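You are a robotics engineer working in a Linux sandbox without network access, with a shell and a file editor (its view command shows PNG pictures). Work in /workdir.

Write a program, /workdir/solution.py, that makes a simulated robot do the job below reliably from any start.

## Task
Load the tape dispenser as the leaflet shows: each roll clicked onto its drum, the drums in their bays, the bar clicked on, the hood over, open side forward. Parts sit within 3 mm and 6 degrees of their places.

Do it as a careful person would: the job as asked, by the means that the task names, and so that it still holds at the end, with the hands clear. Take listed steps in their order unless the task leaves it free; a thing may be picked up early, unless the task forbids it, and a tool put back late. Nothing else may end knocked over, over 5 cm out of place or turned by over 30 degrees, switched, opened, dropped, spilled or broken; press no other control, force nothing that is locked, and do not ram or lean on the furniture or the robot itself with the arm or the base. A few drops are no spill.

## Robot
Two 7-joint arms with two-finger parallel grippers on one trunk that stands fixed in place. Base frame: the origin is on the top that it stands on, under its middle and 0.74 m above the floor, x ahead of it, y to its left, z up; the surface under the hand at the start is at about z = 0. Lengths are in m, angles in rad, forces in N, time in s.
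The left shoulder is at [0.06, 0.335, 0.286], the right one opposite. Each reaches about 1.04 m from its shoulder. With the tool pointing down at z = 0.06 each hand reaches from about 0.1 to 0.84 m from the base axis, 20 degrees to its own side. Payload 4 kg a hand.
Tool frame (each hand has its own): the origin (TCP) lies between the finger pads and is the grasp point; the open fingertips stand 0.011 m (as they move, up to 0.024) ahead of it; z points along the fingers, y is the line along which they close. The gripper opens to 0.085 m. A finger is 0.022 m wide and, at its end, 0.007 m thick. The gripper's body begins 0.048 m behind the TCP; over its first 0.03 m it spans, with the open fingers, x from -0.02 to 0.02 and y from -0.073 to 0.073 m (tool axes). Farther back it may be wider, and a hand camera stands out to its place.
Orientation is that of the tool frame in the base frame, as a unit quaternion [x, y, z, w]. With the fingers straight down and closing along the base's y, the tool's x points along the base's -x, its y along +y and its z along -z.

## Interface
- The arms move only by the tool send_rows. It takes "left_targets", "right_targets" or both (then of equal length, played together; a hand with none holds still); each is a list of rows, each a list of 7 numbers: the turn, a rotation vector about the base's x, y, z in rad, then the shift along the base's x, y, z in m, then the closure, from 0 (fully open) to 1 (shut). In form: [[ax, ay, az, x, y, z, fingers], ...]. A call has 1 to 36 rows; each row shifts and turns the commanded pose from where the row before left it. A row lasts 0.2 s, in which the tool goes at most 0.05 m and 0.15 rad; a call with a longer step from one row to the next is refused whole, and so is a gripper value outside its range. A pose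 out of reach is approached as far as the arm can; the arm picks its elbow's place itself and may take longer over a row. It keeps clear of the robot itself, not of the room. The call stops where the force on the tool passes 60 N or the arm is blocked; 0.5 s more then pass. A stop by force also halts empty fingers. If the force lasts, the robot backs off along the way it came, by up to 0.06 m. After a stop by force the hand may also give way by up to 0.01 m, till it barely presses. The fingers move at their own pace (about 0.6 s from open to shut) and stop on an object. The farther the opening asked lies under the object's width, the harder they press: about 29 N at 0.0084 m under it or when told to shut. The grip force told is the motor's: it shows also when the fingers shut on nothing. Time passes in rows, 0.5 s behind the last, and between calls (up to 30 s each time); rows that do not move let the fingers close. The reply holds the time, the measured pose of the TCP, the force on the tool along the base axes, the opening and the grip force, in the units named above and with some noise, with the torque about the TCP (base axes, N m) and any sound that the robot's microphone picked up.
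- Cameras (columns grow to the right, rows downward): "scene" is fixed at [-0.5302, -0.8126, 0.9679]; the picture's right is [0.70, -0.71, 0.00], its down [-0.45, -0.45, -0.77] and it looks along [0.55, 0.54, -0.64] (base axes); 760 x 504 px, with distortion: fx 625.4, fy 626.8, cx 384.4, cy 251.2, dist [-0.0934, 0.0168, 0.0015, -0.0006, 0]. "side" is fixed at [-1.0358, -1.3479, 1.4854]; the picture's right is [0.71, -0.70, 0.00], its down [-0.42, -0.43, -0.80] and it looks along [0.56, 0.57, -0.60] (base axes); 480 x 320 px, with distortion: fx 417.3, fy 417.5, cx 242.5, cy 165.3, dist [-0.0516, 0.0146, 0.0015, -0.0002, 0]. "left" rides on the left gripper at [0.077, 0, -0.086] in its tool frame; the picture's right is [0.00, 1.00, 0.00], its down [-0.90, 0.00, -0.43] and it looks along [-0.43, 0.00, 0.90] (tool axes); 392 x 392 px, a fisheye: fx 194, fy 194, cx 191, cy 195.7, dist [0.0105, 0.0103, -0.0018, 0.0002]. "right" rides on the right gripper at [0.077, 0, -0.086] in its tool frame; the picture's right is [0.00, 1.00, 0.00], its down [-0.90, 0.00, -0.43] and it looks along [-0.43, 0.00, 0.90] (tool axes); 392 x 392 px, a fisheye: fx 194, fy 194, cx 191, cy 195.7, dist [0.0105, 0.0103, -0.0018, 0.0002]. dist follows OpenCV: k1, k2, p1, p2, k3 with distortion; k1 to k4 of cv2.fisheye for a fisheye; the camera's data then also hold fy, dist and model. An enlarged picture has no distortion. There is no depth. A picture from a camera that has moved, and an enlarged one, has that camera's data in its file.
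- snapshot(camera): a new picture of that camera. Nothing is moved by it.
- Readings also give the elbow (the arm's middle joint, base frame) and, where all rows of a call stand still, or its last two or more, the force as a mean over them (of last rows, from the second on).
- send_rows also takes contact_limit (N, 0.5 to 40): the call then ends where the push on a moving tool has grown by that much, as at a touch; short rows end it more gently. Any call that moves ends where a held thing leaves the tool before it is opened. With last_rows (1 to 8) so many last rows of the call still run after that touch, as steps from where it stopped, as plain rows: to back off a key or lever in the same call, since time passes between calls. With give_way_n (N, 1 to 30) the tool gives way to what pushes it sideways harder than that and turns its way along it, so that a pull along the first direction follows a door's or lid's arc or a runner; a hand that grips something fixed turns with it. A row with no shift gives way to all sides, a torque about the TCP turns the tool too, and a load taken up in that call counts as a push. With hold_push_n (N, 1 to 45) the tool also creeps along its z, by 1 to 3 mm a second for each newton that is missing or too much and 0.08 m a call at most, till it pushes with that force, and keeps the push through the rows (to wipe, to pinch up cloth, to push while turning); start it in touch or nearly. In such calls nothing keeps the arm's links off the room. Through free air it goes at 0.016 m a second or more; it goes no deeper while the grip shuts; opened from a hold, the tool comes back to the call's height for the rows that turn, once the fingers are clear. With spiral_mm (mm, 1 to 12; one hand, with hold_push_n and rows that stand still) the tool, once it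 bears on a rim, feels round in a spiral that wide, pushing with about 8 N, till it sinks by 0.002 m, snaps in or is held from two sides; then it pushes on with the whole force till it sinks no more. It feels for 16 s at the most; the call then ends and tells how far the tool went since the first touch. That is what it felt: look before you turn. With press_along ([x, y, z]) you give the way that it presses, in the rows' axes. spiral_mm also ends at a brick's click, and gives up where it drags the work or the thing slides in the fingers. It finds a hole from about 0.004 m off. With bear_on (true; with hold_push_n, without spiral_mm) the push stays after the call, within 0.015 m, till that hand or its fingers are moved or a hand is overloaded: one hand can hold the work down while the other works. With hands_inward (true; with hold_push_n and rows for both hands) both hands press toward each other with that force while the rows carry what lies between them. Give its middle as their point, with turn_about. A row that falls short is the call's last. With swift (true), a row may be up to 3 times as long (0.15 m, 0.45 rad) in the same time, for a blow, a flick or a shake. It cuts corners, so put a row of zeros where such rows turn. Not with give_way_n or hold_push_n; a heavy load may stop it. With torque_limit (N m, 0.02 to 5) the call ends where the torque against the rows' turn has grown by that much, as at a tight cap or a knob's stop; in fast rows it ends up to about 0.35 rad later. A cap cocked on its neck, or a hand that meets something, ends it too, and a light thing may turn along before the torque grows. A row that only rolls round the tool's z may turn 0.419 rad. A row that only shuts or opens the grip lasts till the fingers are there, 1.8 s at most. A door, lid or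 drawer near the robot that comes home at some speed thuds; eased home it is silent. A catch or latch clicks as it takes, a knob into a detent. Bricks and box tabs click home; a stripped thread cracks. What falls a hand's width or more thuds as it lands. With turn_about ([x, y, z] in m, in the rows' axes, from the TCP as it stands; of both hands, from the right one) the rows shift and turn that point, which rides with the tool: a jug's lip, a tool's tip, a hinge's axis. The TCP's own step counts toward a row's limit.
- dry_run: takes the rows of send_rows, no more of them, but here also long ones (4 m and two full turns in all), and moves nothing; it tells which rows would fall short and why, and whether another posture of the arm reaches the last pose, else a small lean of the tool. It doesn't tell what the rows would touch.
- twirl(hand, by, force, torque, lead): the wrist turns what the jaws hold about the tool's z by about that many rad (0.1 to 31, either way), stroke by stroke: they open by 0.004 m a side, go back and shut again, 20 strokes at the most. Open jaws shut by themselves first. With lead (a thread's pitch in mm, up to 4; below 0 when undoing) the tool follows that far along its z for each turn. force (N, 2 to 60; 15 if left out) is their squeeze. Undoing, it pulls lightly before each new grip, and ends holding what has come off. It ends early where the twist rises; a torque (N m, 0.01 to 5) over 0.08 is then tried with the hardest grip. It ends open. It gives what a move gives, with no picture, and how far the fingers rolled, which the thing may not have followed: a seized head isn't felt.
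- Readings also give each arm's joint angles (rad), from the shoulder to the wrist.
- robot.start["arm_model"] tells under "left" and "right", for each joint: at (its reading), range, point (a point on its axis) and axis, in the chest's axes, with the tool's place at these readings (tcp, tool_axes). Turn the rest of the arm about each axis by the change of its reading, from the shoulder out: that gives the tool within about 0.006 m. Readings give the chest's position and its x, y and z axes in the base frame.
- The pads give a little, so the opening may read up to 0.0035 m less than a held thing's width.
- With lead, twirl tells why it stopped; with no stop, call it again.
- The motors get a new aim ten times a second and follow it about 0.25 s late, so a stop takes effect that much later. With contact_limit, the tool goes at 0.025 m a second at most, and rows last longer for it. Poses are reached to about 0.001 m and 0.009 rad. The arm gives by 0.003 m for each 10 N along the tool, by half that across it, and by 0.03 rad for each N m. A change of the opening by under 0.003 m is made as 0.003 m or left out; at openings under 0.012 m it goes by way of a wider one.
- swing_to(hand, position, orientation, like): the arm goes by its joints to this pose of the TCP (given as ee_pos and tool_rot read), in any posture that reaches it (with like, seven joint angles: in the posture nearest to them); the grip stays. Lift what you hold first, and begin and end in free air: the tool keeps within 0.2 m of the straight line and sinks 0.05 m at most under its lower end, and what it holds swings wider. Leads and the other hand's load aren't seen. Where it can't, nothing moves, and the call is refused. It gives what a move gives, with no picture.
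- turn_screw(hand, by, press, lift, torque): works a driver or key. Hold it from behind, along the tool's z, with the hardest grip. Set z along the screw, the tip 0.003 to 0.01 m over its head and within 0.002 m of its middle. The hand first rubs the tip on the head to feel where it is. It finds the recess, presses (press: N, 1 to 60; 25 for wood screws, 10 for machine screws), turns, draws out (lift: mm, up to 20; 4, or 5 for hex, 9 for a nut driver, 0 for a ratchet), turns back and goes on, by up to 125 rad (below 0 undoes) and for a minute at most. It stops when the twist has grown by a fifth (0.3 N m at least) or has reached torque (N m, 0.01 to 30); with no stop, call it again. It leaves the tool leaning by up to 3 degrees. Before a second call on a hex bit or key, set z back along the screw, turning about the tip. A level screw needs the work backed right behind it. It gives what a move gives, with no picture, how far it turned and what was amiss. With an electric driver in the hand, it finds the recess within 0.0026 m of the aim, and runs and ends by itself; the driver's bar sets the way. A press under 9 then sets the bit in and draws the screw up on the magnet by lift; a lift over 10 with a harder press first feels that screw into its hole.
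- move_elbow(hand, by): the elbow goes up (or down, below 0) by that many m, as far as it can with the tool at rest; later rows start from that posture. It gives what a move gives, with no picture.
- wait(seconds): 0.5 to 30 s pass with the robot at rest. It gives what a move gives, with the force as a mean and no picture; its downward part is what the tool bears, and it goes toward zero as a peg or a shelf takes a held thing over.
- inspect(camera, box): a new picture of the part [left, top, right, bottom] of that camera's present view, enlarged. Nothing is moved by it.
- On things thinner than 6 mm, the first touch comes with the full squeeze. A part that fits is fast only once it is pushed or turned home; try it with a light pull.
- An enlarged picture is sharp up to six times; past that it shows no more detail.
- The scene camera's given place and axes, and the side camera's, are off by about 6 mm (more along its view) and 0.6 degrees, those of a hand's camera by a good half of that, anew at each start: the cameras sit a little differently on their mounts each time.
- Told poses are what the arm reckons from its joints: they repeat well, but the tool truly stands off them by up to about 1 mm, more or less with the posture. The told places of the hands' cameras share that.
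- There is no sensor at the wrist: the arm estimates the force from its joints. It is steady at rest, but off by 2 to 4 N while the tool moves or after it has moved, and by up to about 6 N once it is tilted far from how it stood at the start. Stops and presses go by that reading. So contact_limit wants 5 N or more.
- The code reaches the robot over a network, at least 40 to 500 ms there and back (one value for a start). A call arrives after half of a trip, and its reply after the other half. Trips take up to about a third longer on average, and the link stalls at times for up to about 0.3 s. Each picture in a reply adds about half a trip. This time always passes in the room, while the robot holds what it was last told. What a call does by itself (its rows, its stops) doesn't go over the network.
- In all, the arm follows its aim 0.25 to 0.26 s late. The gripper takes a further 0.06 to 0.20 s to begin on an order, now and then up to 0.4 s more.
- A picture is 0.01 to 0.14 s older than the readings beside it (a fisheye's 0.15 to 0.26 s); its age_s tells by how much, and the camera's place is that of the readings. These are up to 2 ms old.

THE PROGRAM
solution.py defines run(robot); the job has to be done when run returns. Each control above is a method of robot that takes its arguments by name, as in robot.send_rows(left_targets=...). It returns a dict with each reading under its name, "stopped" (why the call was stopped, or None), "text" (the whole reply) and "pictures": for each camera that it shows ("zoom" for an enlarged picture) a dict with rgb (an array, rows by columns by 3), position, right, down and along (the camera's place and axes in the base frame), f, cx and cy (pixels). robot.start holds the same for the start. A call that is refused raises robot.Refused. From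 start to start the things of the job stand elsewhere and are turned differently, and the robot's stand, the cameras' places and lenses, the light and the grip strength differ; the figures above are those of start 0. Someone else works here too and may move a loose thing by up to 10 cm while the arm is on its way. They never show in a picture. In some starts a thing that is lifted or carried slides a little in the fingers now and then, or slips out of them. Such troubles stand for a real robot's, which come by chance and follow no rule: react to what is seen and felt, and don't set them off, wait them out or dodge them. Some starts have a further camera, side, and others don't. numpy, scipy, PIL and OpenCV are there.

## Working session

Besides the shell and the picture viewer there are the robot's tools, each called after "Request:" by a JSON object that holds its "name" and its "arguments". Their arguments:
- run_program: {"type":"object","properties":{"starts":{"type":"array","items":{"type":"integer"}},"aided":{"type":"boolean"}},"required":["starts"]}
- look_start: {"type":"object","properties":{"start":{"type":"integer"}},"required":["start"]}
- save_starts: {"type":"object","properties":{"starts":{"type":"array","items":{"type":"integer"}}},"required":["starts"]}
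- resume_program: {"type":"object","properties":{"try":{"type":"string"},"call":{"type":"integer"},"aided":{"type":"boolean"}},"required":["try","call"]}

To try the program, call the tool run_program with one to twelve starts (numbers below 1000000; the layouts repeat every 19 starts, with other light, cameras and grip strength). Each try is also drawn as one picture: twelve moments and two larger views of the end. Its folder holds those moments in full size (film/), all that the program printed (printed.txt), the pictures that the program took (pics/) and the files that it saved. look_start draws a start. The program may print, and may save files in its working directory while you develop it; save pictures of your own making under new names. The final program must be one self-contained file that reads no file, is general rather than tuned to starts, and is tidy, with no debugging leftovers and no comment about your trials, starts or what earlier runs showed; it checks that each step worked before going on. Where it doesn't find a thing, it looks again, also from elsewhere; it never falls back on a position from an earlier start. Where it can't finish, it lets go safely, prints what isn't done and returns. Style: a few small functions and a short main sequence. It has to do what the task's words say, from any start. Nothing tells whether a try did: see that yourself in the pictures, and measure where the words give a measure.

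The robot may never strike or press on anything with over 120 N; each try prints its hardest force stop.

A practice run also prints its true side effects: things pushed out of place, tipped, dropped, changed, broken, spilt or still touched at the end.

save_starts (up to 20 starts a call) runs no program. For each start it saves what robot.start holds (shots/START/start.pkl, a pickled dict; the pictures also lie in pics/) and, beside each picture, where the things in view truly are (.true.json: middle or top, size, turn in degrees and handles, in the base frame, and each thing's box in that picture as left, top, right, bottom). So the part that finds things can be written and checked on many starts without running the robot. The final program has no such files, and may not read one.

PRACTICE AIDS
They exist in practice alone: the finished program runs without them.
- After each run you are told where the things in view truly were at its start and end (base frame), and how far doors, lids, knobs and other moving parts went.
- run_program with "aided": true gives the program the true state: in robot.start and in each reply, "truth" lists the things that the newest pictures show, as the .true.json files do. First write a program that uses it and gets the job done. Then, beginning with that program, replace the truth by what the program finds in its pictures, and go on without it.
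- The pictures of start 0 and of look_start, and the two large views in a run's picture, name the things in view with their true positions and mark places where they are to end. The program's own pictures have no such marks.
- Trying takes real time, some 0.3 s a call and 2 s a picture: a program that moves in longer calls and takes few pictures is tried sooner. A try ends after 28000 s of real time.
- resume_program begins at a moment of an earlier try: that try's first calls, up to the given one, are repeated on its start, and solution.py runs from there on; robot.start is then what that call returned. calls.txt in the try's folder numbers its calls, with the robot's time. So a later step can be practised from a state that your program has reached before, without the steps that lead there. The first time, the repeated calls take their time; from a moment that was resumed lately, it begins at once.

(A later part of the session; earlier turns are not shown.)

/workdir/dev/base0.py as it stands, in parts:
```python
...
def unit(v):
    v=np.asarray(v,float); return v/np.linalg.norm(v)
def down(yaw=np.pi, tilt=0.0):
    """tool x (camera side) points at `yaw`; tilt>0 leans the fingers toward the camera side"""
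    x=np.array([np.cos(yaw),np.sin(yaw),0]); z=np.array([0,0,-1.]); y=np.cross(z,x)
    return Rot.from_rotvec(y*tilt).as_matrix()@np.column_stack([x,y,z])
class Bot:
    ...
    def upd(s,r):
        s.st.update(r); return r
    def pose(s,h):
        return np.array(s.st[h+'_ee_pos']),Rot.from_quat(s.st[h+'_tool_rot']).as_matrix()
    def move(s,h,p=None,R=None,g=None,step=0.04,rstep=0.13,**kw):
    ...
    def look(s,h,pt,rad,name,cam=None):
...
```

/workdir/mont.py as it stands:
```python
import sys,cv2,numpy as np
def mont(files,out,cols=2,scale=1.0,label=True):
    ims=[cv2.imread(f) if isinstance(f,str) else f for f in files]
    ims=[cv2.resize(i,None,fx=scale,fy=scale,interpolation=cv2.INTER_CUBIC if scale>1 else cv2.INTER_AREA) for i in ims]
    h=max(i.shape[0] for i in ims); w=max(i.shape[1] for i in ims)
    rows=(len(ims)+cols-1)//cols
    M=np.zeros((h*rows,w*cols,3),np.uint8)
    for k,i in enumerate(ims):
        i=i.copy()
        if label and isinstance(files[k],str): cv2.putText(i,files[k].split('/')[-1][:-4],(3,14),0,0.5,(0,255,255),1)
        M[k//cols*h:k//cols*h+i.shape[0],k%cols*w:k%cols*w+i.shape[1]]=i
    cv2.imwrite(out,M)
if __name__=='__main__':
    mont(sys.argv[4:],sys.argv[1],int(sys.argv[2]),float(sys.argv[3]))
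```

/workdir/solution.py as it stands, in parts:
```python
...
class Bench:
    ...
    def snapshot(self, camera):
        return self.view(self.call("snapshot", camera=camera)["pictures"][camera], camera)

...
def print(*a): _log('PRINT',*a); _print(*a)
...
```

View /workdir/view/a.png

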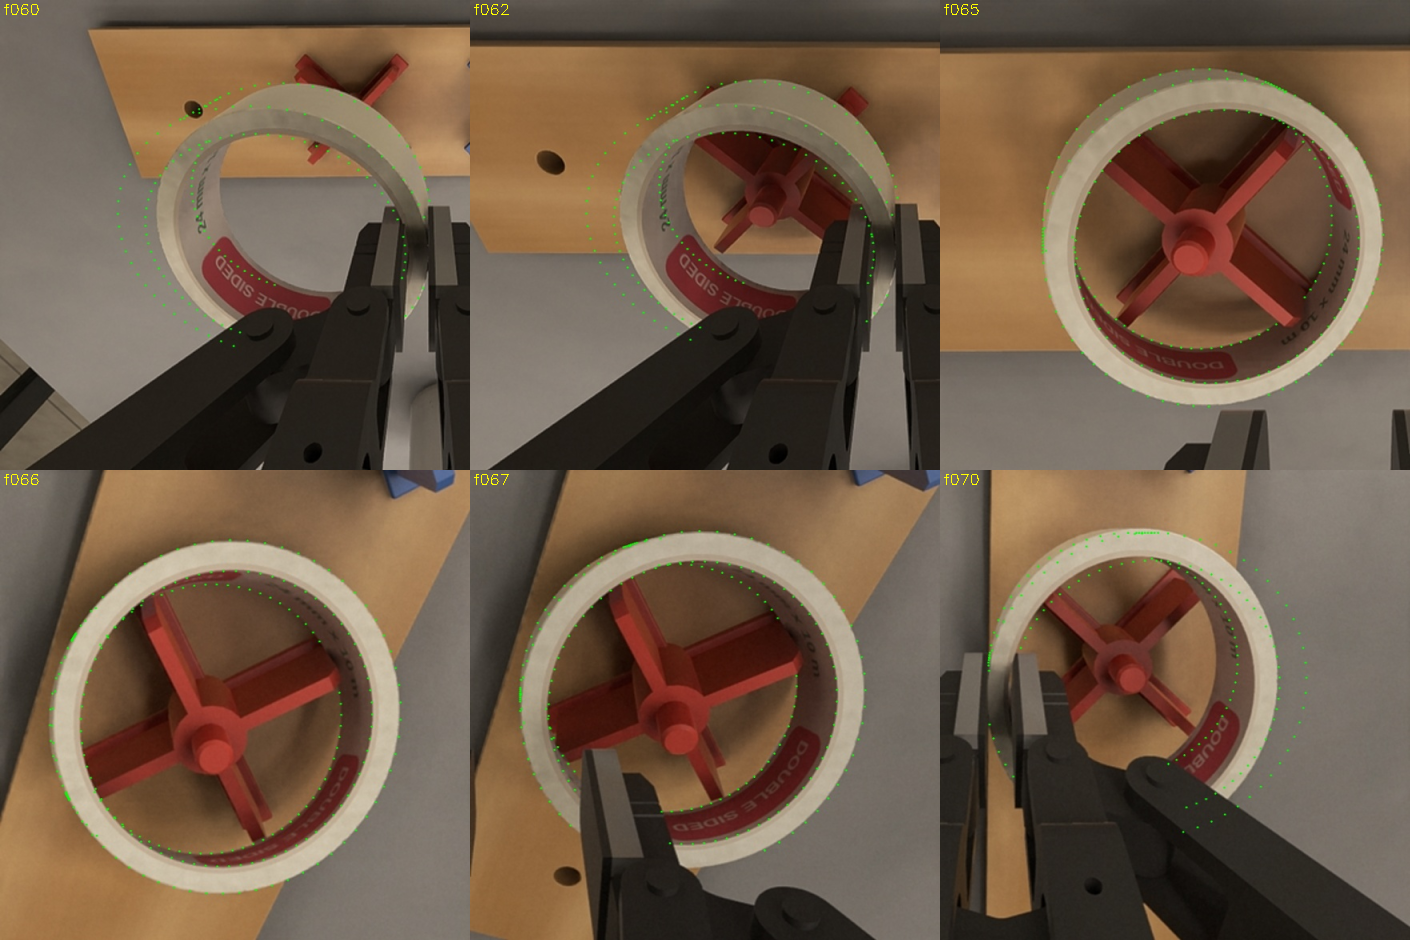

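```bash
cd /workdir && cat dev/base0.py; awk '$2>310 && $2<357' runs/008_start0/calls.txt | tr '\n' ';'; sed -n 100,129p runs/008_start0/log.txt | cut -c1-170
```

```text
import numpy as np, cv2, pickle, time
from scipy.spatial.transform import Rotation as Rot
def unit(v):
    v=np.asarray(v,float); return v/np.linalg.norm(v)
def down(yaw=np.pi, tilt=0.0):
    """tool x (camera side) points at `yaw`; tilt>0 leans the fingers toward the camera side"""
    x=np.array([np.cos(yaw),np.sin(yaw),0]); z=np.array([0,0,-1.]); y=np.cross(z,x)
    return Rot.from_rotvec(y*tilt).as_matrix()@np.column_stack([x,y,z])
class Bot:
    def __init__(s,robot):
        s.r=robot; s.st=dict(robot.start); s.grip={h:float(np.clip(1-s.st[h+'_gripper_width']/0.085,0,1)) for h in('left','right')}; s.shots=[]
    def upd(s,r):
        s.st.update(r); return r
    def pose(s,h):
        return np.array(s.st[h+'_ee_pos']),Rot.from_quat(s.st[h+'_tool_rot']).as_matrix()
    def move(s,h,p=None,R=None,g=None,step=0.04,rstep=0.13,**kw):
        p0,R0=s.pose(h); p=p0 if p is None else np.array(p,float); R=R0 if R is None else R
        if g is not None: s.grip[h]=g
        d=p-p0; w=Rot.from_matrix(R@R0.T).as_rotvec()
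        n=max(1,int(np.ceil(max(np.linalg.norm(d)/step,np.linalg.norm(w)/rstep))))
        rows=[list(map(float,[*(w/n),*(d/n),s.grip[h]]))]*n
        while rows:
            r=s.upd(s.r.send_rows(**{h+'_targets':rows[:36]},**kw)); rows=rows[36:]
            if r['stopped']: print('STOP',h,r['stopped']); break
        p1,R1=s.pose(h)
        e=np.linalg.norm(p1-p); a=Rot.from_matrix(R1@R.T).magnitude()
        if e>0.003 or a>0.02: print('off',h,np.round(p1-p,4),round(a,3),extra(r))
        return r
    def look(s,h,pt,rad,name,cam=None):
        cam=cam or h
        if cam in('left','right'):
            p,R=s.pose(cam); c=p+R@[0.077,0,-0.086]
            A=np.array([R@[0,1,0],R@[-0.9026,0,-0.4305],R@[-0.4305,0,0.9026]])
            v=A@(np.array(pt)-c); th=np.arctan2(np.hypot(*v[:2]),v[2]); P=s.r.start['pictures'].get(cam) or dict(f=194,cx=196,cy=196)
            f=P['f']; u=np.array([P['cx'],P['cy']])+f*th*v[:2]/max(np.hypot(*v[:2]),1e-9); hw=f*rad/np.linalg.norm(v); W=H=392
        else:
            P=s.r.start['pictures'][cam]; v=np.array([P['right'],P['down'],P['along']])@(np.array(pt)-P['position'])
            r2=(v[0]**2+v[1]**2)/v[2]**2
            u=np.array([P['cx'],P['cy']])+P['f']*v[:2]/v[2]*(1+P['dist'][0]*r2); hw=P['f']*rad/v[2]; H,W=P['rgb'].shape[:2]
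        box=[int(max(0,u[0]-hw)),int(max(0,u[1]-hw)),int(min(W,u[0]+hw)),int(min(H,u[1]+hw))]
        try: r=s.r.inspect(camera=cam,box=box)
        except s.r.Refused as e:
            print('refused',name,e); return
        s.keep(r['pictures']['zoom'],name,h,r); return r['pictures']['zoom']
    def snap(s,cam,name):
        r=s.r.snapshot(camera=cam); s.keep(r['pictures'][cam],name,cam,r); return r['pictures'][cam]
    def keep(s,P,name,h,r):
        cv2.imwrite(name+'.png',P['rgb'][:,:,::-1])
        d={k:v for k,v in P.items() if k!='rgb'}; d['name']=name; d['hand']=h; d['truth']=r.get('truth')
        if h in('left','right'): d['tool']=s.pose(h); d['width']=s.st[h+'_gripper_width']
        s.shots.append(d); pickle.dump(s.shots,open('shots.pkl','wb'))
    def thing(s,n):
        for t in s.st['truth']+s.r.start['truth']:
            if n in t['name']: return np.array(t['centre']),np.radians(t['yaw'])
def extra(r):
    skip=('clock','left_','right_','chest')
    return ' | '.join(l for l in r['text'].split('\n') if not l.startswith(skip))
150 311.0 s send_rows;151 311.3 s inspect;152 316.8 s swing_to;153 317.8 s send_rows;154 318.0 s inspect;155 320.4 s send_rows;156 320.7 s inspect;157 321.8 s send_rows;158 323.6 s send_rows;159 324.9 s send_rows;160 326.7 s send_rows;161 329.0 s send_rows;162 333.0 s swing_to;163 336.6 s swing_to;164 337.6 s send_rows;165 337.9 s inspect;166 338.4 s inspect;167 339.5 s send_rows;168 343.7 s send_rows;169 343.9 s inspect;170 344.4 s inspect;171 345.6 s send_rows;172 348.3 s send_rows;173 349.6 s send_rows;174 351.2 s send_rows;175 353.0 s send_rows;176 354.0 s send_rows;177 355.3 s send_rows;178 355.6 s inspect;  190.1   offsets yellow drum 1.7 -1.4 0.2
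  190.1   offsets yellow drum 1.7 -1.4 0.2
  190.1   offsets 12 mm roll 202.0 -21.5 0.2
  190.1 pick 12 mm roll
  194.5 travel left [-0.69  0.22 -0.    2.21  0.14  0.96  0.34] [0.21 0.5  0.16] 15deg
  202.4   fit#40 12 mm roll l1 share 0.89 d [ 0.47 -1.97 -0.38] 0.5deg err [-1.53 -0.04  0.08] tilt 0.6/0 yaw -0.8/-78.0 0.1s
  205.0   fit#41 12 mm roll l1 share 0.89 d [-0.04  0.31  0.32] 0.2deg err [-1.56  0.27  0.4 ] tilt 0.5/0 yaw -0.8/-78.0 0.1s
  208.2   hold off [ 0.23  0.49 -0.41] [-0.67  0.59  0.04  2.34  0.19  0.46  0.27]
  209.5   width 7.6 28.6
  213.6 put 12 mm roll left
  213.6 travel left [-0.23  0.53 -0.    1.73  0.14  1.12  0.42] [0.43 0.45 0.15] 15deg
  217.2   fit#42 12 mm roll l1 share 0.87 d [-3.13  0.7   0.43] 1.5deg err [-0.86  0.9  -0.67] tilt 1.3/1 yaw -31.8/-111.0 0.1s
  217.2   fit#43 yellow drum l1 share 0.83 d [-0.24 -1.12  0.82] 0.3deg err [-1.24  1.25 -0.22] tilt 0.4/0 yaw 29.5/-105.0 0.1s
  223.3   fit#44 12 mm roll l1 share 0.92 d [-1.18  0.65 -0.76] 0.5deg err [-2.71  1.49 -1.22] tilt 0.1/1 yaw -30.7/-110.0 0.1s
  223.3   fit#45 yellow drum l1 share 0.70 d [-0.02  0.3   0.27] 0.2deg err [-1.26  1.55  0.06] tilt 0.6/0 yaw 29.6/-105.0 0.1s
  227.2 sink off [-0.08  0.14 13.59] [-0.05 -0.15  0.1 ]
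  229.6  -> sink off [-0.18  0.34  0.29] [-0.37  0.01  0.15] F [-0.2, -0.6, 3.6]
  233.9   fit#46 12 mm roll l1 share 0.92 d [ 0.08 -0.72 -4.55] 0.4deg err [-1.13  0.86  0.51] tilt 0.3/0 yaw -30.7/-110.0 0.1s
  233.9  -> put click False
  233.9   offsets 12 mm roll 0.7 -4.5 0.3
  233.9 press_roll yellow drum
  236.2 travel left [-0.24  0.31  0.    1.96 -0.    0.88  0.51] [0.41 0.41 0.17] 1deg
  239.2   fit#47 yellow drum l1 share 0.84 d [ 0.76 -0.19  0.68] 0.3deg err [-0.5   1.36  0.74] tilt 0.5/0 yaw 29.6/-105.0 0.1s
  241.0 sink off [-0.51 -0.06  6.72] [-0.14  0.05 -0.14]
  242.6  -> sink off [-0.01  0.24 -0.08] [-0.04 -0.08  0.31] F [-0.5, -2.0, 5.1]
  244.4    ! send_rows  snap 
  245.4    ! send_rows stopped in row 3 (left hand): the held thing left the tool; the commanded pose is now the   
  246.8  -> press_roll click True
  246.8   offsets loaded yellow drum 461.0 -46.5 90.6
  246.8 pick loaded yellow drum
```

```bash
cd /workdir && cat > dev/e6.py <<'EOF'
np.set_printoptions(suppress=True,linewidth=200,precision=2)
def run(robot):
    b=Bot(robot); h='right'; b.grip[h]=1.0
    def tr(tag):
        r=b.upd(robot.wait(seconds=0.5))
        T={t['name']:t for t in robot.snapshot(camera=h)['truth']}
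        ro=[t for n,t in T.items() if 'medium' in n][0]; dr=[t for n,t in T.items() if 'red' in n][0]
        d=(np.array(ro['centre'])-dr['centre'])*1000
        print(tag,'tcp',b.pose(h)[0]*1000,'roll-drum',d,'z',ro['centre'][2],'tilt',ro['tilt'],dr['tilt'],'drum',np.array(dr['centre'])*1000,'F',r[h+'_ft_force'],r[h+'_gripper_width'])
        return d/1000,ro
    d,ro=tr('start')
    b.move(h,b.pose(h)[0]-[d[0],d[1],0]); d,ro=tr('centred')
    b.move(h,b.pose(h)[0]-[d[0],d[1],0.006]); d,ro=tr('centred')
    for k in range(7):
        p=b.pose(h)[0]
        r=b.upd(robot.send_rows(right_targets=[[0,0,0,0,0,-0.003,1.0]],contact_limit=10)); d,ro=tr(f'down {k} {r["stopped"]}'[:30])
        if k in(2,6): b.look(h,ro['centre'],0.065,f'a{k}')
    b.grip[h]=1-0.018/0.085; b.upd(robot.send_rows(right_targets=[[0,0,0,0,0,0,b.grip[h]]])); tr('open')
    b.move(h,b.pose(h)[0]+[0,0,0.04],step=0.006); tr('up'); b.look(h,ro['centre'],0.065,'a9')
EOF
cat dev/base0.py dev/e6.py > solution.py
```

```text
(no output)
```

Request:
{"name": "resume_program", "arguments": {"try": "008_start0", "call": 171, "aided": true}}

```text
start 0: the program ran to its end; ended at 379 s after 38 calls; force stops 0; side effects: none; picture: runs/009_start0/film.png
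truly, at the start (base frame, m): bench tape dispenser middle [0.244, -0.004, 0.042], turned 168.0 degrees; yellow drum middle [0.416, 0.412, 0.023], turned -105.0 degrees; red drum middle [0.389, 0.314, 0.029], turned -105.0 degrees; blue drum middle [0.362, 0.216, 0.035], turned -105.0 degrees; clear dust hood middle [0.394, -0.314, 0.068], turned -96.0 degrees; narrow tape roll middle [0.22, 0.457, 0.006], turned -78.0 degrees; medium tape roll middle [0.194, 0.219, 0.012], turned 33.0 degrees; wide tape roll middle [0.167, -0.235, 0.018], turned -107.0 degrees; tape rest bar middle [0.168, -0.464, 0.006], turned -44.0 degrees; leaflet middle [0.603, 0.048, 0.133], turned -93.0 degrees; loading board middle [0.389, 0.314, 0.007], turned -105.0 degrees
truly, at the end (base frame, m): bench tape dispenser middle [0.244, -0.004, 0.042], turned 168.0 degrees; yellow drum middle [0.299, -0.033, 0.07], turned -103.0 degrees; red drum middle [0.39, 0.316, 0.029], turned -106.0 degrees; blue drum middle [0.363, 0.217, 0.035], turned -105.0 degrees; clear dust hood middle [0.394, -0.314, 0.068], turned -96.0 degrees; narrow tape roll middle [0.299, -0.033, 0.07], turned -103.0 degrees; medium tape roll middle [0.388, 0.311, 0.041], turned -87.0 degrees; wide tape roll middle [0.167, -0.235, 0.018], turned -107.0 degrees; tape rest bar middle [0.168, -0.464, 0.006], turned -44.0 degrees; loading board middle [0.39, 0.315, 0.007], turned -105.0 degrees; leaflet middle [0.603, 0.048, 0.133], turned -93.0 degrees; sealed tape carton middle [0.61, 0.53, 0.055], turned -84.0 degrees
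start tcp [378.2 276.1  85. ] roll-drum [ 0.  1. 32.] z 0.061 tilt 0 0 drum [389. 314.  29.] F [1.3, 1.2, -0.3] 0.0076
centred tcp [378.7 275.1  85.1] roll-drum [ 1.  0. 32.] z 0.061 tilt 0 0 drum [389. 314.  29.] F [1.6, 1.0, -1.0] 0.0076
centred tcp [376.8 275.   78.7] roll-drum [-1.  0. 26.] z 0.055 tilt 0 0 drum [389. 314.  29.] F [3.1, 0.7, 1.5] 0.0076
down 0 None tcp [377.1 275.4  76.2] roll-drum [-1.  0. 24.] z 0.053 tilt 1 0 drum [389. 315.  29.] F [2.4, 1.2, 1.9] 0.0076
down 1 None tcp [377.4 275.6  74.9] roll-drum [ 0.  0. 23.] z 0.052 tilt 2 0 drum [389. 315.  29.] F [2.6, -0.7, 3.2] 0.0076
down 2 None tcp [377.4 276.1  73.1] roll-drum [ 0.  0. 23.] z 0.052 tilt 3 0 drum [389. 315.  29.] F [2.8, -1.7, 5.6] 0.0081
down 3 None tcp [377.3 276.2  71.1] roll-drum [ 0.  1. 22.] z 0.051 tilt 5 0 drum [389. 315.  29.] F [1.7, -2.0, 6.1] 0.0081
down 4 None tcp [377.9 276.2  69.1] roll-drum [ 0.  1. 21.] z 0.05 tilt 7 0 drum [389. 315.  29.] F [0.9, -2.9, 8.2] 0.0084
down 5 None tcp [378.  276.2  66.6] roll-drum [ 0.  1. 20.] z 0.049 tilt 9 0 drum [389. 315.  29.] F [1.7, -3.0, 9.1] 0.0087
down 6 None tcp [377.9 276.   63.6] roll-drum [ 0.  0. 19.] z 0.048 tilt 11 0 drum [390. 316.  29.] F [1.2, -3.9, 9.6] 0.0092
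open tcp [378.5 276.6  65.5] roll-drum [-2. -5. 12.] z 0.041 tilt 21 0 drum [390. 316.  29.] F [2.4, 0.3, -0.8] 0.0179
off right [-0.   -0.   -0.01] 0.021 right joints allow a turn about the tool's z of: [1.92, -4.712]
up tcp [377.2 275.   97.9] roll-drum [-2. -5. 12.] z 0.041 tilt 21 0 drum [390. 316.  29.] F [2.5, 0.8, -1.4] 0.0179
```

```bash
cd /workdir && grep -h grip runs/005_start5/printed.txt runs/006_start5/printed.txt | cut -c1-140 | head -30; ls runs/009_start0; python3 mont.py view/a.png 3 0.8 runs/009_start0/a2.png runs/009_start0/a6.png runs/009_start0/a9.png
```

```text
grip0.06 t 12.7 [0.1278 0.0818 0.206 ] F [1.9, -0.8, -0.1] w 0.0605 0.0 None left joints allow a turn about the tool's z of: [4.363, -1.745]
grip0.045 t 13.9 [0.1278 0.0818 0.206 ] F [1.8, -1.0, -0.2] w 0.0454 0.1 None left joints allow a turn about the tool's z of: [4.363, -1.745
grip0.03 t 15.0 [0.1278 0.0818 0.206 ] F [1.8, -1.1, -0.2] w 0.0302 0.0 None left joints allow a turn about the tool's z of: [4.363, -1.745]
grip0 t 20.1 [0.1279 0.0818 0.0262] F [1.1, 0.5, 1.3] w 0.0076 33.0 None left joints allow a turn about the tool's z of: [5.76, -3.142]
grip0.03 t 30.6 [0.4019 0.1527 0.048 ] F [0.9, 0.1, -1.1] w 0.0299 0.0 None left joints allow a turn about the tool's z of: [4.538, -3.84]
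grip0.0765 t 33.2 [0.4023 0.1511 0.0804] F [0.7, -0.4, -0.4] w 0.0763 0.0 None left joints allow a turn about the tool's z of: [4.538, -3.84
grip0.03 t 46.8 [0.4086 0.1937 0.068 ] F [0.5, -0.8, -0.8] w 0.0302 0.2 None left joints allow a turn about the tool's z of: [4.363, -4.014]
grip0 t 50.0 [0.4023 0.1524 0.0414] F [0.6, -0.2, -0.2] w 0.0076 32.7 None left joints allow a turn about the tool's z of: [4.538, -3.84] | 
grip0.035 t 72.8 [ 0.3505 -0.3     0.4198] F [0.1, -0.4, 0.1] w 0.0353 0.1 None right joints allow a turn about the tool's z of: [2.967, -3.
grip0 t 81.6 [ 0.3294 -0.0304  0.3268] F [-0.4, 0.3, 1.1] w 0.0 26.6 None right joints allow a turn about the tool's z of: [2.269, -4.887]
grip0.03 t 82.9 [ 0.33   -0.0108  0.2277] F [-0.5, 1.0, -0.5] w 0.031 0.1 None left joints allow a turn about the tool's z of: [4.363, -1.74
grip0.03 t 103.4 [ 0.2003 -0.223   0.1294] F [-0.9, 1.3, -0.5] w 0.0299 0.1 None right joints allow a turn about the tool's z of: [4.014, -3
grip0.025 t 12.9 [0.1275 0.0825 0.2059] F [1.2, -1.4, -0.7] w 0.0252 0.0  None
grip0.0 t 16.3 [0.1283 0.0829 0.0266] F [0.5, -0.4, -0.5] w 0.0076 33.0  None
grip0.02 t 17.6 [0.1283 0.083  0.0265] F [0.4, -0.5, -0.3] w 0.0194 0.0  None
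grip0.004 t 18.9 [0.1282 0.083  0.0264] F [0.3, -0.4, -0.4] w 0.0079 13.5  None
grip0.02 t 20.3 [0.1283 0.083  0.0264] F [0.6, -0.3, -0.5] w 0.0205 0.0  None
grip0.006 t 21.6 [0.1283 0.083  0.0264] F [0.7, -0.5, -0.4] w 0.0079 19.8  None
grip0.02 t 22.9 [0.1283 0.083  0.0263] F [0.5, -0.4, -0.4] w 0.0202 0.1  None
grip0.0075 t 24.0 [0.1282 0.083  0.0263] F [0.5, -0.4, -0.4] w 0.0083 20.7  None
grip0.02 t 25.4 [0.1282 0.0831 0.0262] F [0.2, -0.4, -0.4] w 0.0202 0.1  None
grip0.009 t 26.4 [0.1282 0.0831 0.0261] F [0.4, -0.6, -0.4] w 0.0086 1.0  None
grip0.02 t 28.4 [0.1282 0.0831 0.0261] F [0.4, -0.5, -0.6] w 0.0194 0.1  None
grip0.007 t 29.5 [0.1282 0.0831 0.0261] F [0.2, -0.6, -0.7] w 0.0086 3.3  None
grip0.02 t 30.9 [0.1282 0.0831 0.0271] F [0.1, 0.0, -0.7] w 0.0205 0.1  None
grip0.007 t 32.1 [0.1282 0.0832 0.0269] F [0.2, 0.1, -0.7] w 0.0083 4.9  None
grip0.025 t 41.8 [0.4014 0.1527 0.0463] F [0.2, 0.1, 0.3] w 0.0245 0.0  None
grip0.073 t 44.6 [0.4024 0.1521 0.0801] F [-0.1, -0.6, -0.4] w 0.0734 0.2  None
grip0.03 t 52.8 [0.4095 0.1934 0.0803] F [0.4, -0.3, 0.4] w 0.0302 0.0  None
grip0 t 54.9 [0.4079 0.1928 0.0544] F [0.8, 0.3, 0.2] w 0.0101 32.9  None
a2.png
a6.png
a9.png
calls.txt
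film
film.png
pics
printed.txt
shots.pkl
solution.py
```

View /workdir/view/a.png

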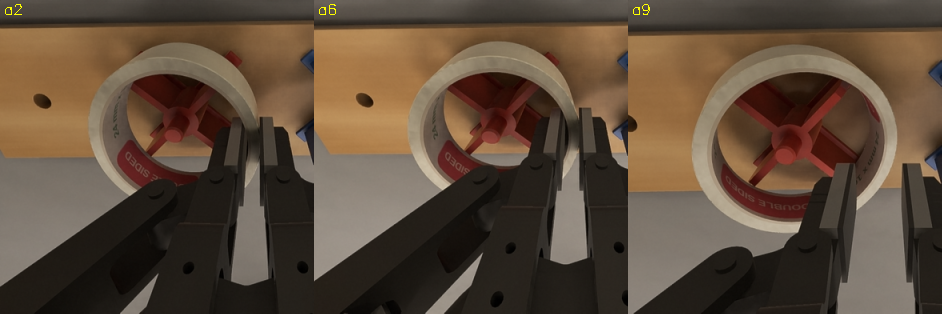

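```bash
cd /workdir && cat > dev/e7.py <<'EOF'
np.set_printoptions(suppress=True,linewidth=200,precision=2)
def run(robot):
    b=Bot(robot); h='right'
    def gr(*ws):
        b.grip[h]=1-ws[-1]/85; r=b.upd(robot.send_rows(right_targets=[[0,0,0,0,0,0,1-w/85] for w in ws])); return r[h+'_gripper_width']*1000,r[h+'_finger_force']
    c=np.array([0.194,0.219,0.012]); n=0
    for pre in (13,20):
        for w in (9,8.5,8,7.5,7,6.5,6,5,3):
            out=[]
            for k in range(3):
                gr(pre); out.append(gr(w))
            r=b.upd(robot.wait(seconds=1))
            print(pre,w,out,r[h+'_finger_force'],'pic',n if pre==13 else '')
            if pre==13: b.look(h,c,0.065,f'a{n}'); n+=1
    for seq in ((12,11,10,9,8,7),(12,11,10,9,8,7.5,7,6.5)):
        for k in range(3):
            gr(13); print(seq,gr(*seq))
    gr(13); print(gr(9),gr(6),gr(3),gr(6.5),gr(6.5),gr(8))
EOF
cat dev/base0.py dev/e7.py > solution.py
```

```text
(no output)
```

Request:
{"name": "resume_program", "arguments": {"try": "008_start0", "call": 158, "aided": true}}

```text
start 0: the program ran to its end; ended at 520 s after 154 calls; force stops 0; side effects: feed roll medium is still touched; picture: runs/010_start0/film.png
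truly, at the start (base frame, m): bench tape dispenser middle [0.244, -0.004, 0.042], turned 168.0 degrees; yellow drum middle [0.416, 0.412, 0.023], turned -105.0 degrees; red drum middle [0.389, 0.314, 0.029], turned -105.0 degrees; blue drum middle [0.362, 0.216, 0.035], turned -105.0 degrees; clear dust hood middle [0.394, -0.314, 0.068], turned -96.0 degrees; narrow tape roll middle [0.22, 0.457, 0.006], turned -78.0 degrees; medium tape roll middle [0.194, 0.219, 0.012], turned 33.0 degrees; wide tape roll middle [0.167, -0.235, 0.018], turned -107.0 degrees; tape rest bar middle [0.168, -0.464, 0.006], turned -44.0 degrees; leaflet middle [0.603, 0.048, 0.133], turned -93.0 degrees; loading board middle [0.389, 0.314, 0.007], turned -105.0 degrees
truly, at the end (base frame, m): bench tape dispenser middle [0.244, -0.004, 0.042], turned 168.0 degrees; yellow drum middle [0.299, -0.033, 0.07], turned -103.0 degrees; red drum middle [0.389, 0.314, 0.029], turned -105.0 degrees; blue drum middle [0.362, 0.216, 0.035], turned -105.0 degrees; clear dust hood middle [0.394, -0.314, 0.068], turned -96.0 degrees; narrow tape roll middle [0.299, -0.033, 0.07], turned -103.0 degrees; medium tape roll middle [0.194, 0.218, 0.012], turned 34.0 degrees; wide tape roll middle [0.167, -0.235, 0.018], turned -107.0 degrees; tape rest bar middle [0.168, -0.464, 0.006], turned -44.0 degrees; loading board middle [0.389, 0.314, 0.007], turned -105.0 degrees; leaflet middle [0.603, 0.048, 0.133], turned -93.0 degrees
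13 9 [(9.2, 0.1), (8.7, 0.9), (9.5, 0.1)] 0.1 pic 0
13 8.5 [(9.2, 0.0), (8.7, 0.5), (8.7, 2.7)] 1.9 pic 1
13 8 [(8.7, 0.1), (8.4, 2.9), (8.7, 0.0)] 0.1 pic 2
13 7.5 [(8.1, 18.5), (8.1, 17.4), (8.1, 16.7)] 16.6 pic 3
13 7 [(8.4, 5.2), (8.4, 6.0), (8.4, 5.5)] 5.5 pic 4
13 6.5 [(8.4, 5.5), (8.4, 5.5), (8.4, 5.9)] 4.7 pic 5
13 6 [(8.4, 6.4), (8.4, 6.1), (8.4, 5.2)] 5.4 pic 6
13 5 [(8.1, 19.9), (8.1, 10.0), (8.1, 20.7)] 19.3 pic 7
13 3 [(8.1, 20.2), (8.1, 20.2), (8.1, 15.8)] 14.1 pic 8
20 9 [(8.7, 0.3), (9.2, 0.1), (8.7, 0.5)] 0.3 pic 
20 8.5 [(9.5, 0.1), (8.7, 0.1), (8.7, 1.2)] 0.6 pic 
20 8 [(8.4, 3.8), (8.7, 0.1), (8.4, 2.8)] 2.5 pic 
20 7.5 [(8.4, 4.5), (8.1, 18.3), (8.1, 16.6)] 16.2 pic 
20 7 [(8.4, 5.7), (8.4, 5.3), (8.4, 5.6)] 5.4 pic 
20 6.5 [(8.4, 6.1), (8.4, 6.0), (8.4, 5.5)] 4.7 pic 
20 6 [(8.4, 6.6), (8.4, 6.0), (8.4, 6.1)] 5.3 pic 
20 5 [(8.1, 19.3), (8.1, 10.2), (8.1, 21.2)] 19.4 pic 
20 3 [(8.1, 20.1), (8.1, 19.8), (8.1, 15.1)] 14.6 pic 
(12, 11, 10, 9, 8, 7) (8.4, 4.5)
(12, 11, 10, 9, 8, 7) (8.4, 4.8)
(12, 11, 10, 9, 8, 7) (8.4, 4.9)
(12, 11, 10, 9, 8, 7.5, 7, 6.5) (8.4, 5.5)
(12, 11, 10, 9, 8, 7.5, 7, 6.5) (8.4, 5.6)
(12, 11, 10, 9, 8, 7.5, 7, 6.5) (8.4, 5.1)
(8.7, 1.9) (8.1, 16.8) (7.6, 17.5) (8.4, 5.6) (8.4, 5.5) (8.4, 1.5)
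```

```bash
cd /workdir && python3 mont.py view/a.png 3 1.3 runs/010_start0/a{0,1,2,3,4,5,6,7,8}.png
```

```text
(no output)
```

View /workdir/view/a.png

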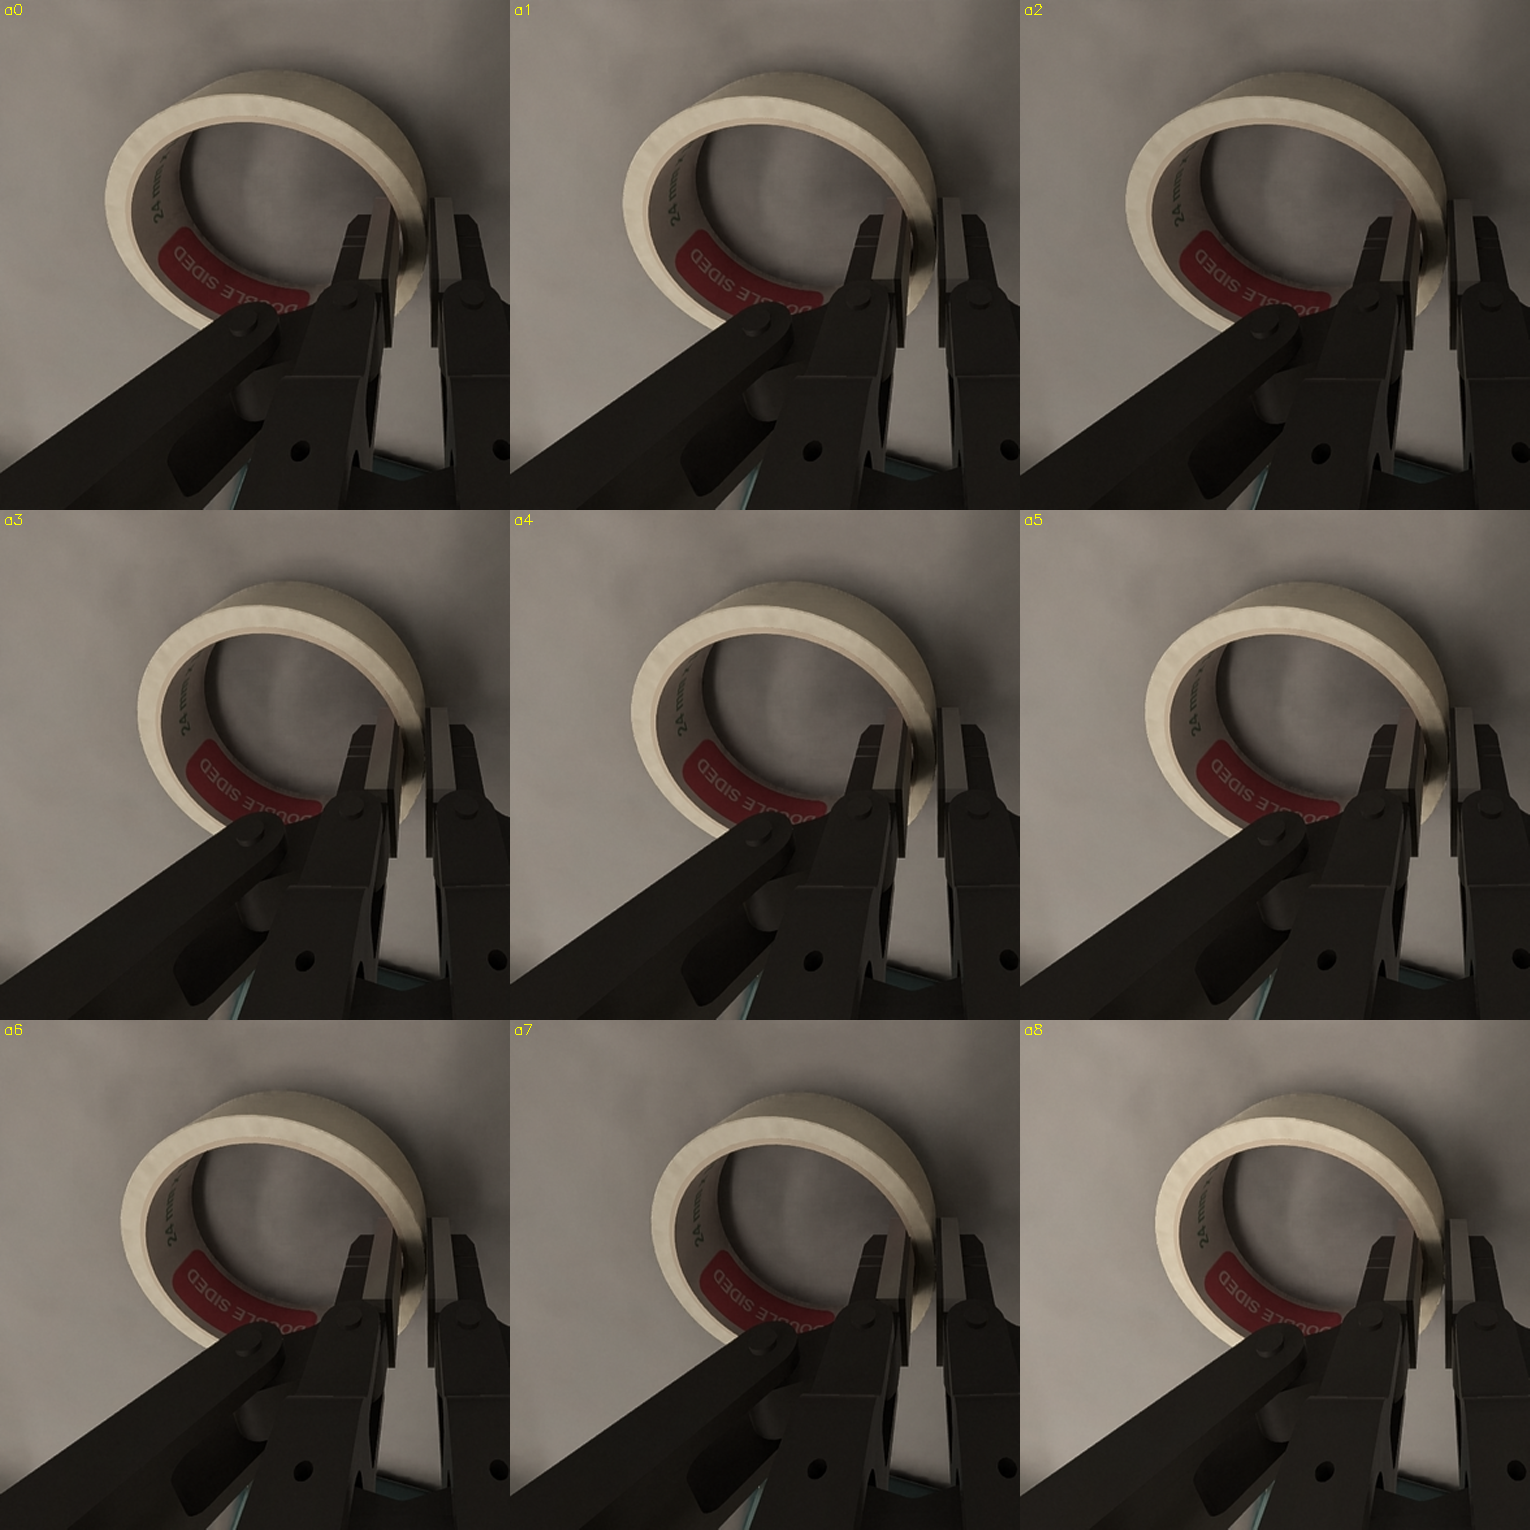

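```bash
cd /workdir && cat > dev/e8.py <<'EOF'
np.set_printoptions(suppress=True,linewidth=200,precision=1)
def run(robot):
    b=Bot(robot); h='right'
    def gr(w):
        b.grip[h]=1-w/85; r=b.upd(robot.send_rows(right_targets=[[0,0,0,0,0,0,1-w/85]])); return r[h+'_gripper_width']*1000,r[h+'_finger_force']
    def T(n,cam='scene'):
        return [t for t in robot.snapshot(camera=cam)['truth'] if n in t['name']][0]
    def swing(p,R): b.upd(robot.swing_to(hand=h,position=list(map(float,p)),orientation=Rot.from_matrix(R).as_quat().tolist()))
    def trial(rn,dn,W,over,w,err,first):
        def tr(tag):
            tt=robot.snapshot(camera=h)['truth']; ro=[t for t in tt if rn in t['name']][0]; dr=[t for t in tt if dn in t['name']][0]
            d=(np.array(ro['centre'])-dr['centre'])*1000; print(rn,tag,'roll-drum',d,'bottom',ro['centre'][2]*1000-W/2,'tilt',ro['tilt'],dr['tilt'],'F',b.st[h+'_ft_force'],b.st[h+'_gripper_width']); return d/1000,ro
        ro=T(rn); dr=T(dn); c=np.array(ro['centre'])
        p,R=b.pose(h); z=(W-over)/1000+0.0247
        if first: off=p-c; off[2]=0; b.move(h,[*p[:2],z],R,step=0.004)
        else:
            R=down(np.radians(-20)); off=R[:,1]*0.0417; swing(c+off+[0,0,0.2],R); gr(24); b.move(h,[*(c+off)[:2],z+0.04],R); b.move(h,[*(c+off)[:2],z],R,step=0.008)
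        print(gr(w)); b.move(h,b.pose(h)[0]+[0,0,0.18],R,step=0.015)
        a=np.radians(dr['yaw']+45)-np.arctan2(R[1,1],R[0,1]); a=(a+np.pi/4)%(np.pi/2)-np.pi/4
        Q=Rot.from_euler('z',a).as_matrix(); R=Q@R; off=Q@off; top=(17+W)/1000
        q=np.r_[np.array(dr['centre'][:2])+off[:2],top+z]
        swing(q+[0,0,0.13],R); b.move(h,q+[0,0,0.02],R,step=0.015); d,_=tr('over'); q[:2]=b.pose(h)[0][:2]-d[:2]+err[0]*R[:2,0]+err[1]*unit(off)[:2]
        b.move(h,q+[0,0,0.008],R); b.move(h,q,R,step=0.002,contact_limit=6); _,ro=tr('set')
        gr(12); tr('cage'); b.upd(robot.wait(seconds=1)); _,ro=tr('later'); b.look(h,ro['centre'],0.065,rn+'1')
        gr(20); b.move(h,q+[0,0,0.045],R,step=0.006); _,ro=tr('up'); b.look(h,ro['centre'],0.065,rn+'2'); b.move(h,q+[0,0,0.2],R)
    trial('medium','red',24,22,0,(0,0),True)
    trial('wide','blue',36,30,0,(0,0),False)
EOF
cat dev/base0.py dev/e8.py > solution.py
```

```text
(no output)
```

Request:
{"name": "resume_program", "arguments": {"try": "008_start0", "call": 158, "aided": true}}

```text
start 0: the program crashed; ended at 331 s after 6 calls; force stops 0; side effects: feed roll medium is still touched; picture: runs/011_start0/film.png
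truly, at the start (base frame, m): bench tape dispenser middle [0.244, -0.004, 0.042], turned 168.0 degrees; yellow drum middle [0.416, 0.412, 0.023], turned -105.0 degrees; red drum middle [0.389, 0.314, 0.029], turned -105.0 degrees; blue drum middle [0.362, 0.216, 0.035], turned -105.0 degrees; clear dust hood middle [0.394, -0.314, 0.068], turned -96.0 degrees; narrow tape roll middle [0.22, 0.457, 0.006], turned -78.0 degrees; medium tape roll middle [0.194, 0.219, 0.012], turned 33.0 degrees; wide tape roll middle [0.167, -0.235, 0.018], turned -107.0 degrees; tape rest bar middle [0.168, -0.464, 0.006], turned -44.0 degrees; leaflet middle [0.603, 0.048, 0.133], turned -93.0 degrees; loading board middle [0.389, 0.314, 0.007], turned -105.0 degrees
truly, at the end (base frame, m): bench tape dispenser middle [0.244, -0.004, 0.042], turned 168.0 degrees; yellow drum middle [0.299, -0.033, 0.07], turned -103.0 degrees; red drum middle [0.389, 0.314, 0.029], turned -105.0 degrees; blue drum middle [0.362, 0.216, 0.035], turned -105.0 degrees; clear dust hood middle [0.394, -0.314, 0.068], turned -96.0 degrees; narrow tape roll middle [0.299, -0.033, 0.07], turned -103.0 degrees; medium tape roll middle [0.194, 0.218, 0.192], turned 34.0 degrees; wide tape roll middle [0.167, -0.235, 0.018], turned -107.0 degrees; tape rest bar middle [0.168, -0.464, 0.006], turned -44.0 degrees; loading board middle [0.389, 0.314, 0.007], turned -105.0 degrees; leaflet middle [0.603, 0.048, 0.133], turned -93.0 degrees
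(7.6, 29.0)
Traceback (most recent call last):
  File "solution.py", line 83, in run
    trial('medium','red',24,22,0,(0,0),True)
    ~~~~~^^^^^^^^^^^^^^^^^^^^^^^^^^^^^^^^^^^
  File "solution.py", line 79, in trial
    swing(q+[0,0,0.13],R); b.move(h,q+[0,0,0.02],R,step=0.015); d,_=tr('over'); q[:2]=b.pose(h)[0][:2]-d[:2]+err[0]*R[:2,0]+err[1]*unit(off)[:2]
    ~~~~~^^^^^^^^^^^^^^^^
  File "solution.py", line 65, in swing
    def swing(p,R): b.upd(robot.swing_to(hand=h,position=list(map(float,p)),orientation=Rot.from_matrix(R).as_quat().tolist()))
                          ~~~~~~~~~~~~~~^^^^^^^^^^^^^^^^^^^^^^^^^^^^^^^^^^^^^^^^^^^^^^^^^^^^^^^^^^^^^^^^^^^^^^^^^^^^^^^^^^^^^^
Refused: it found no way there; nothing moved
```

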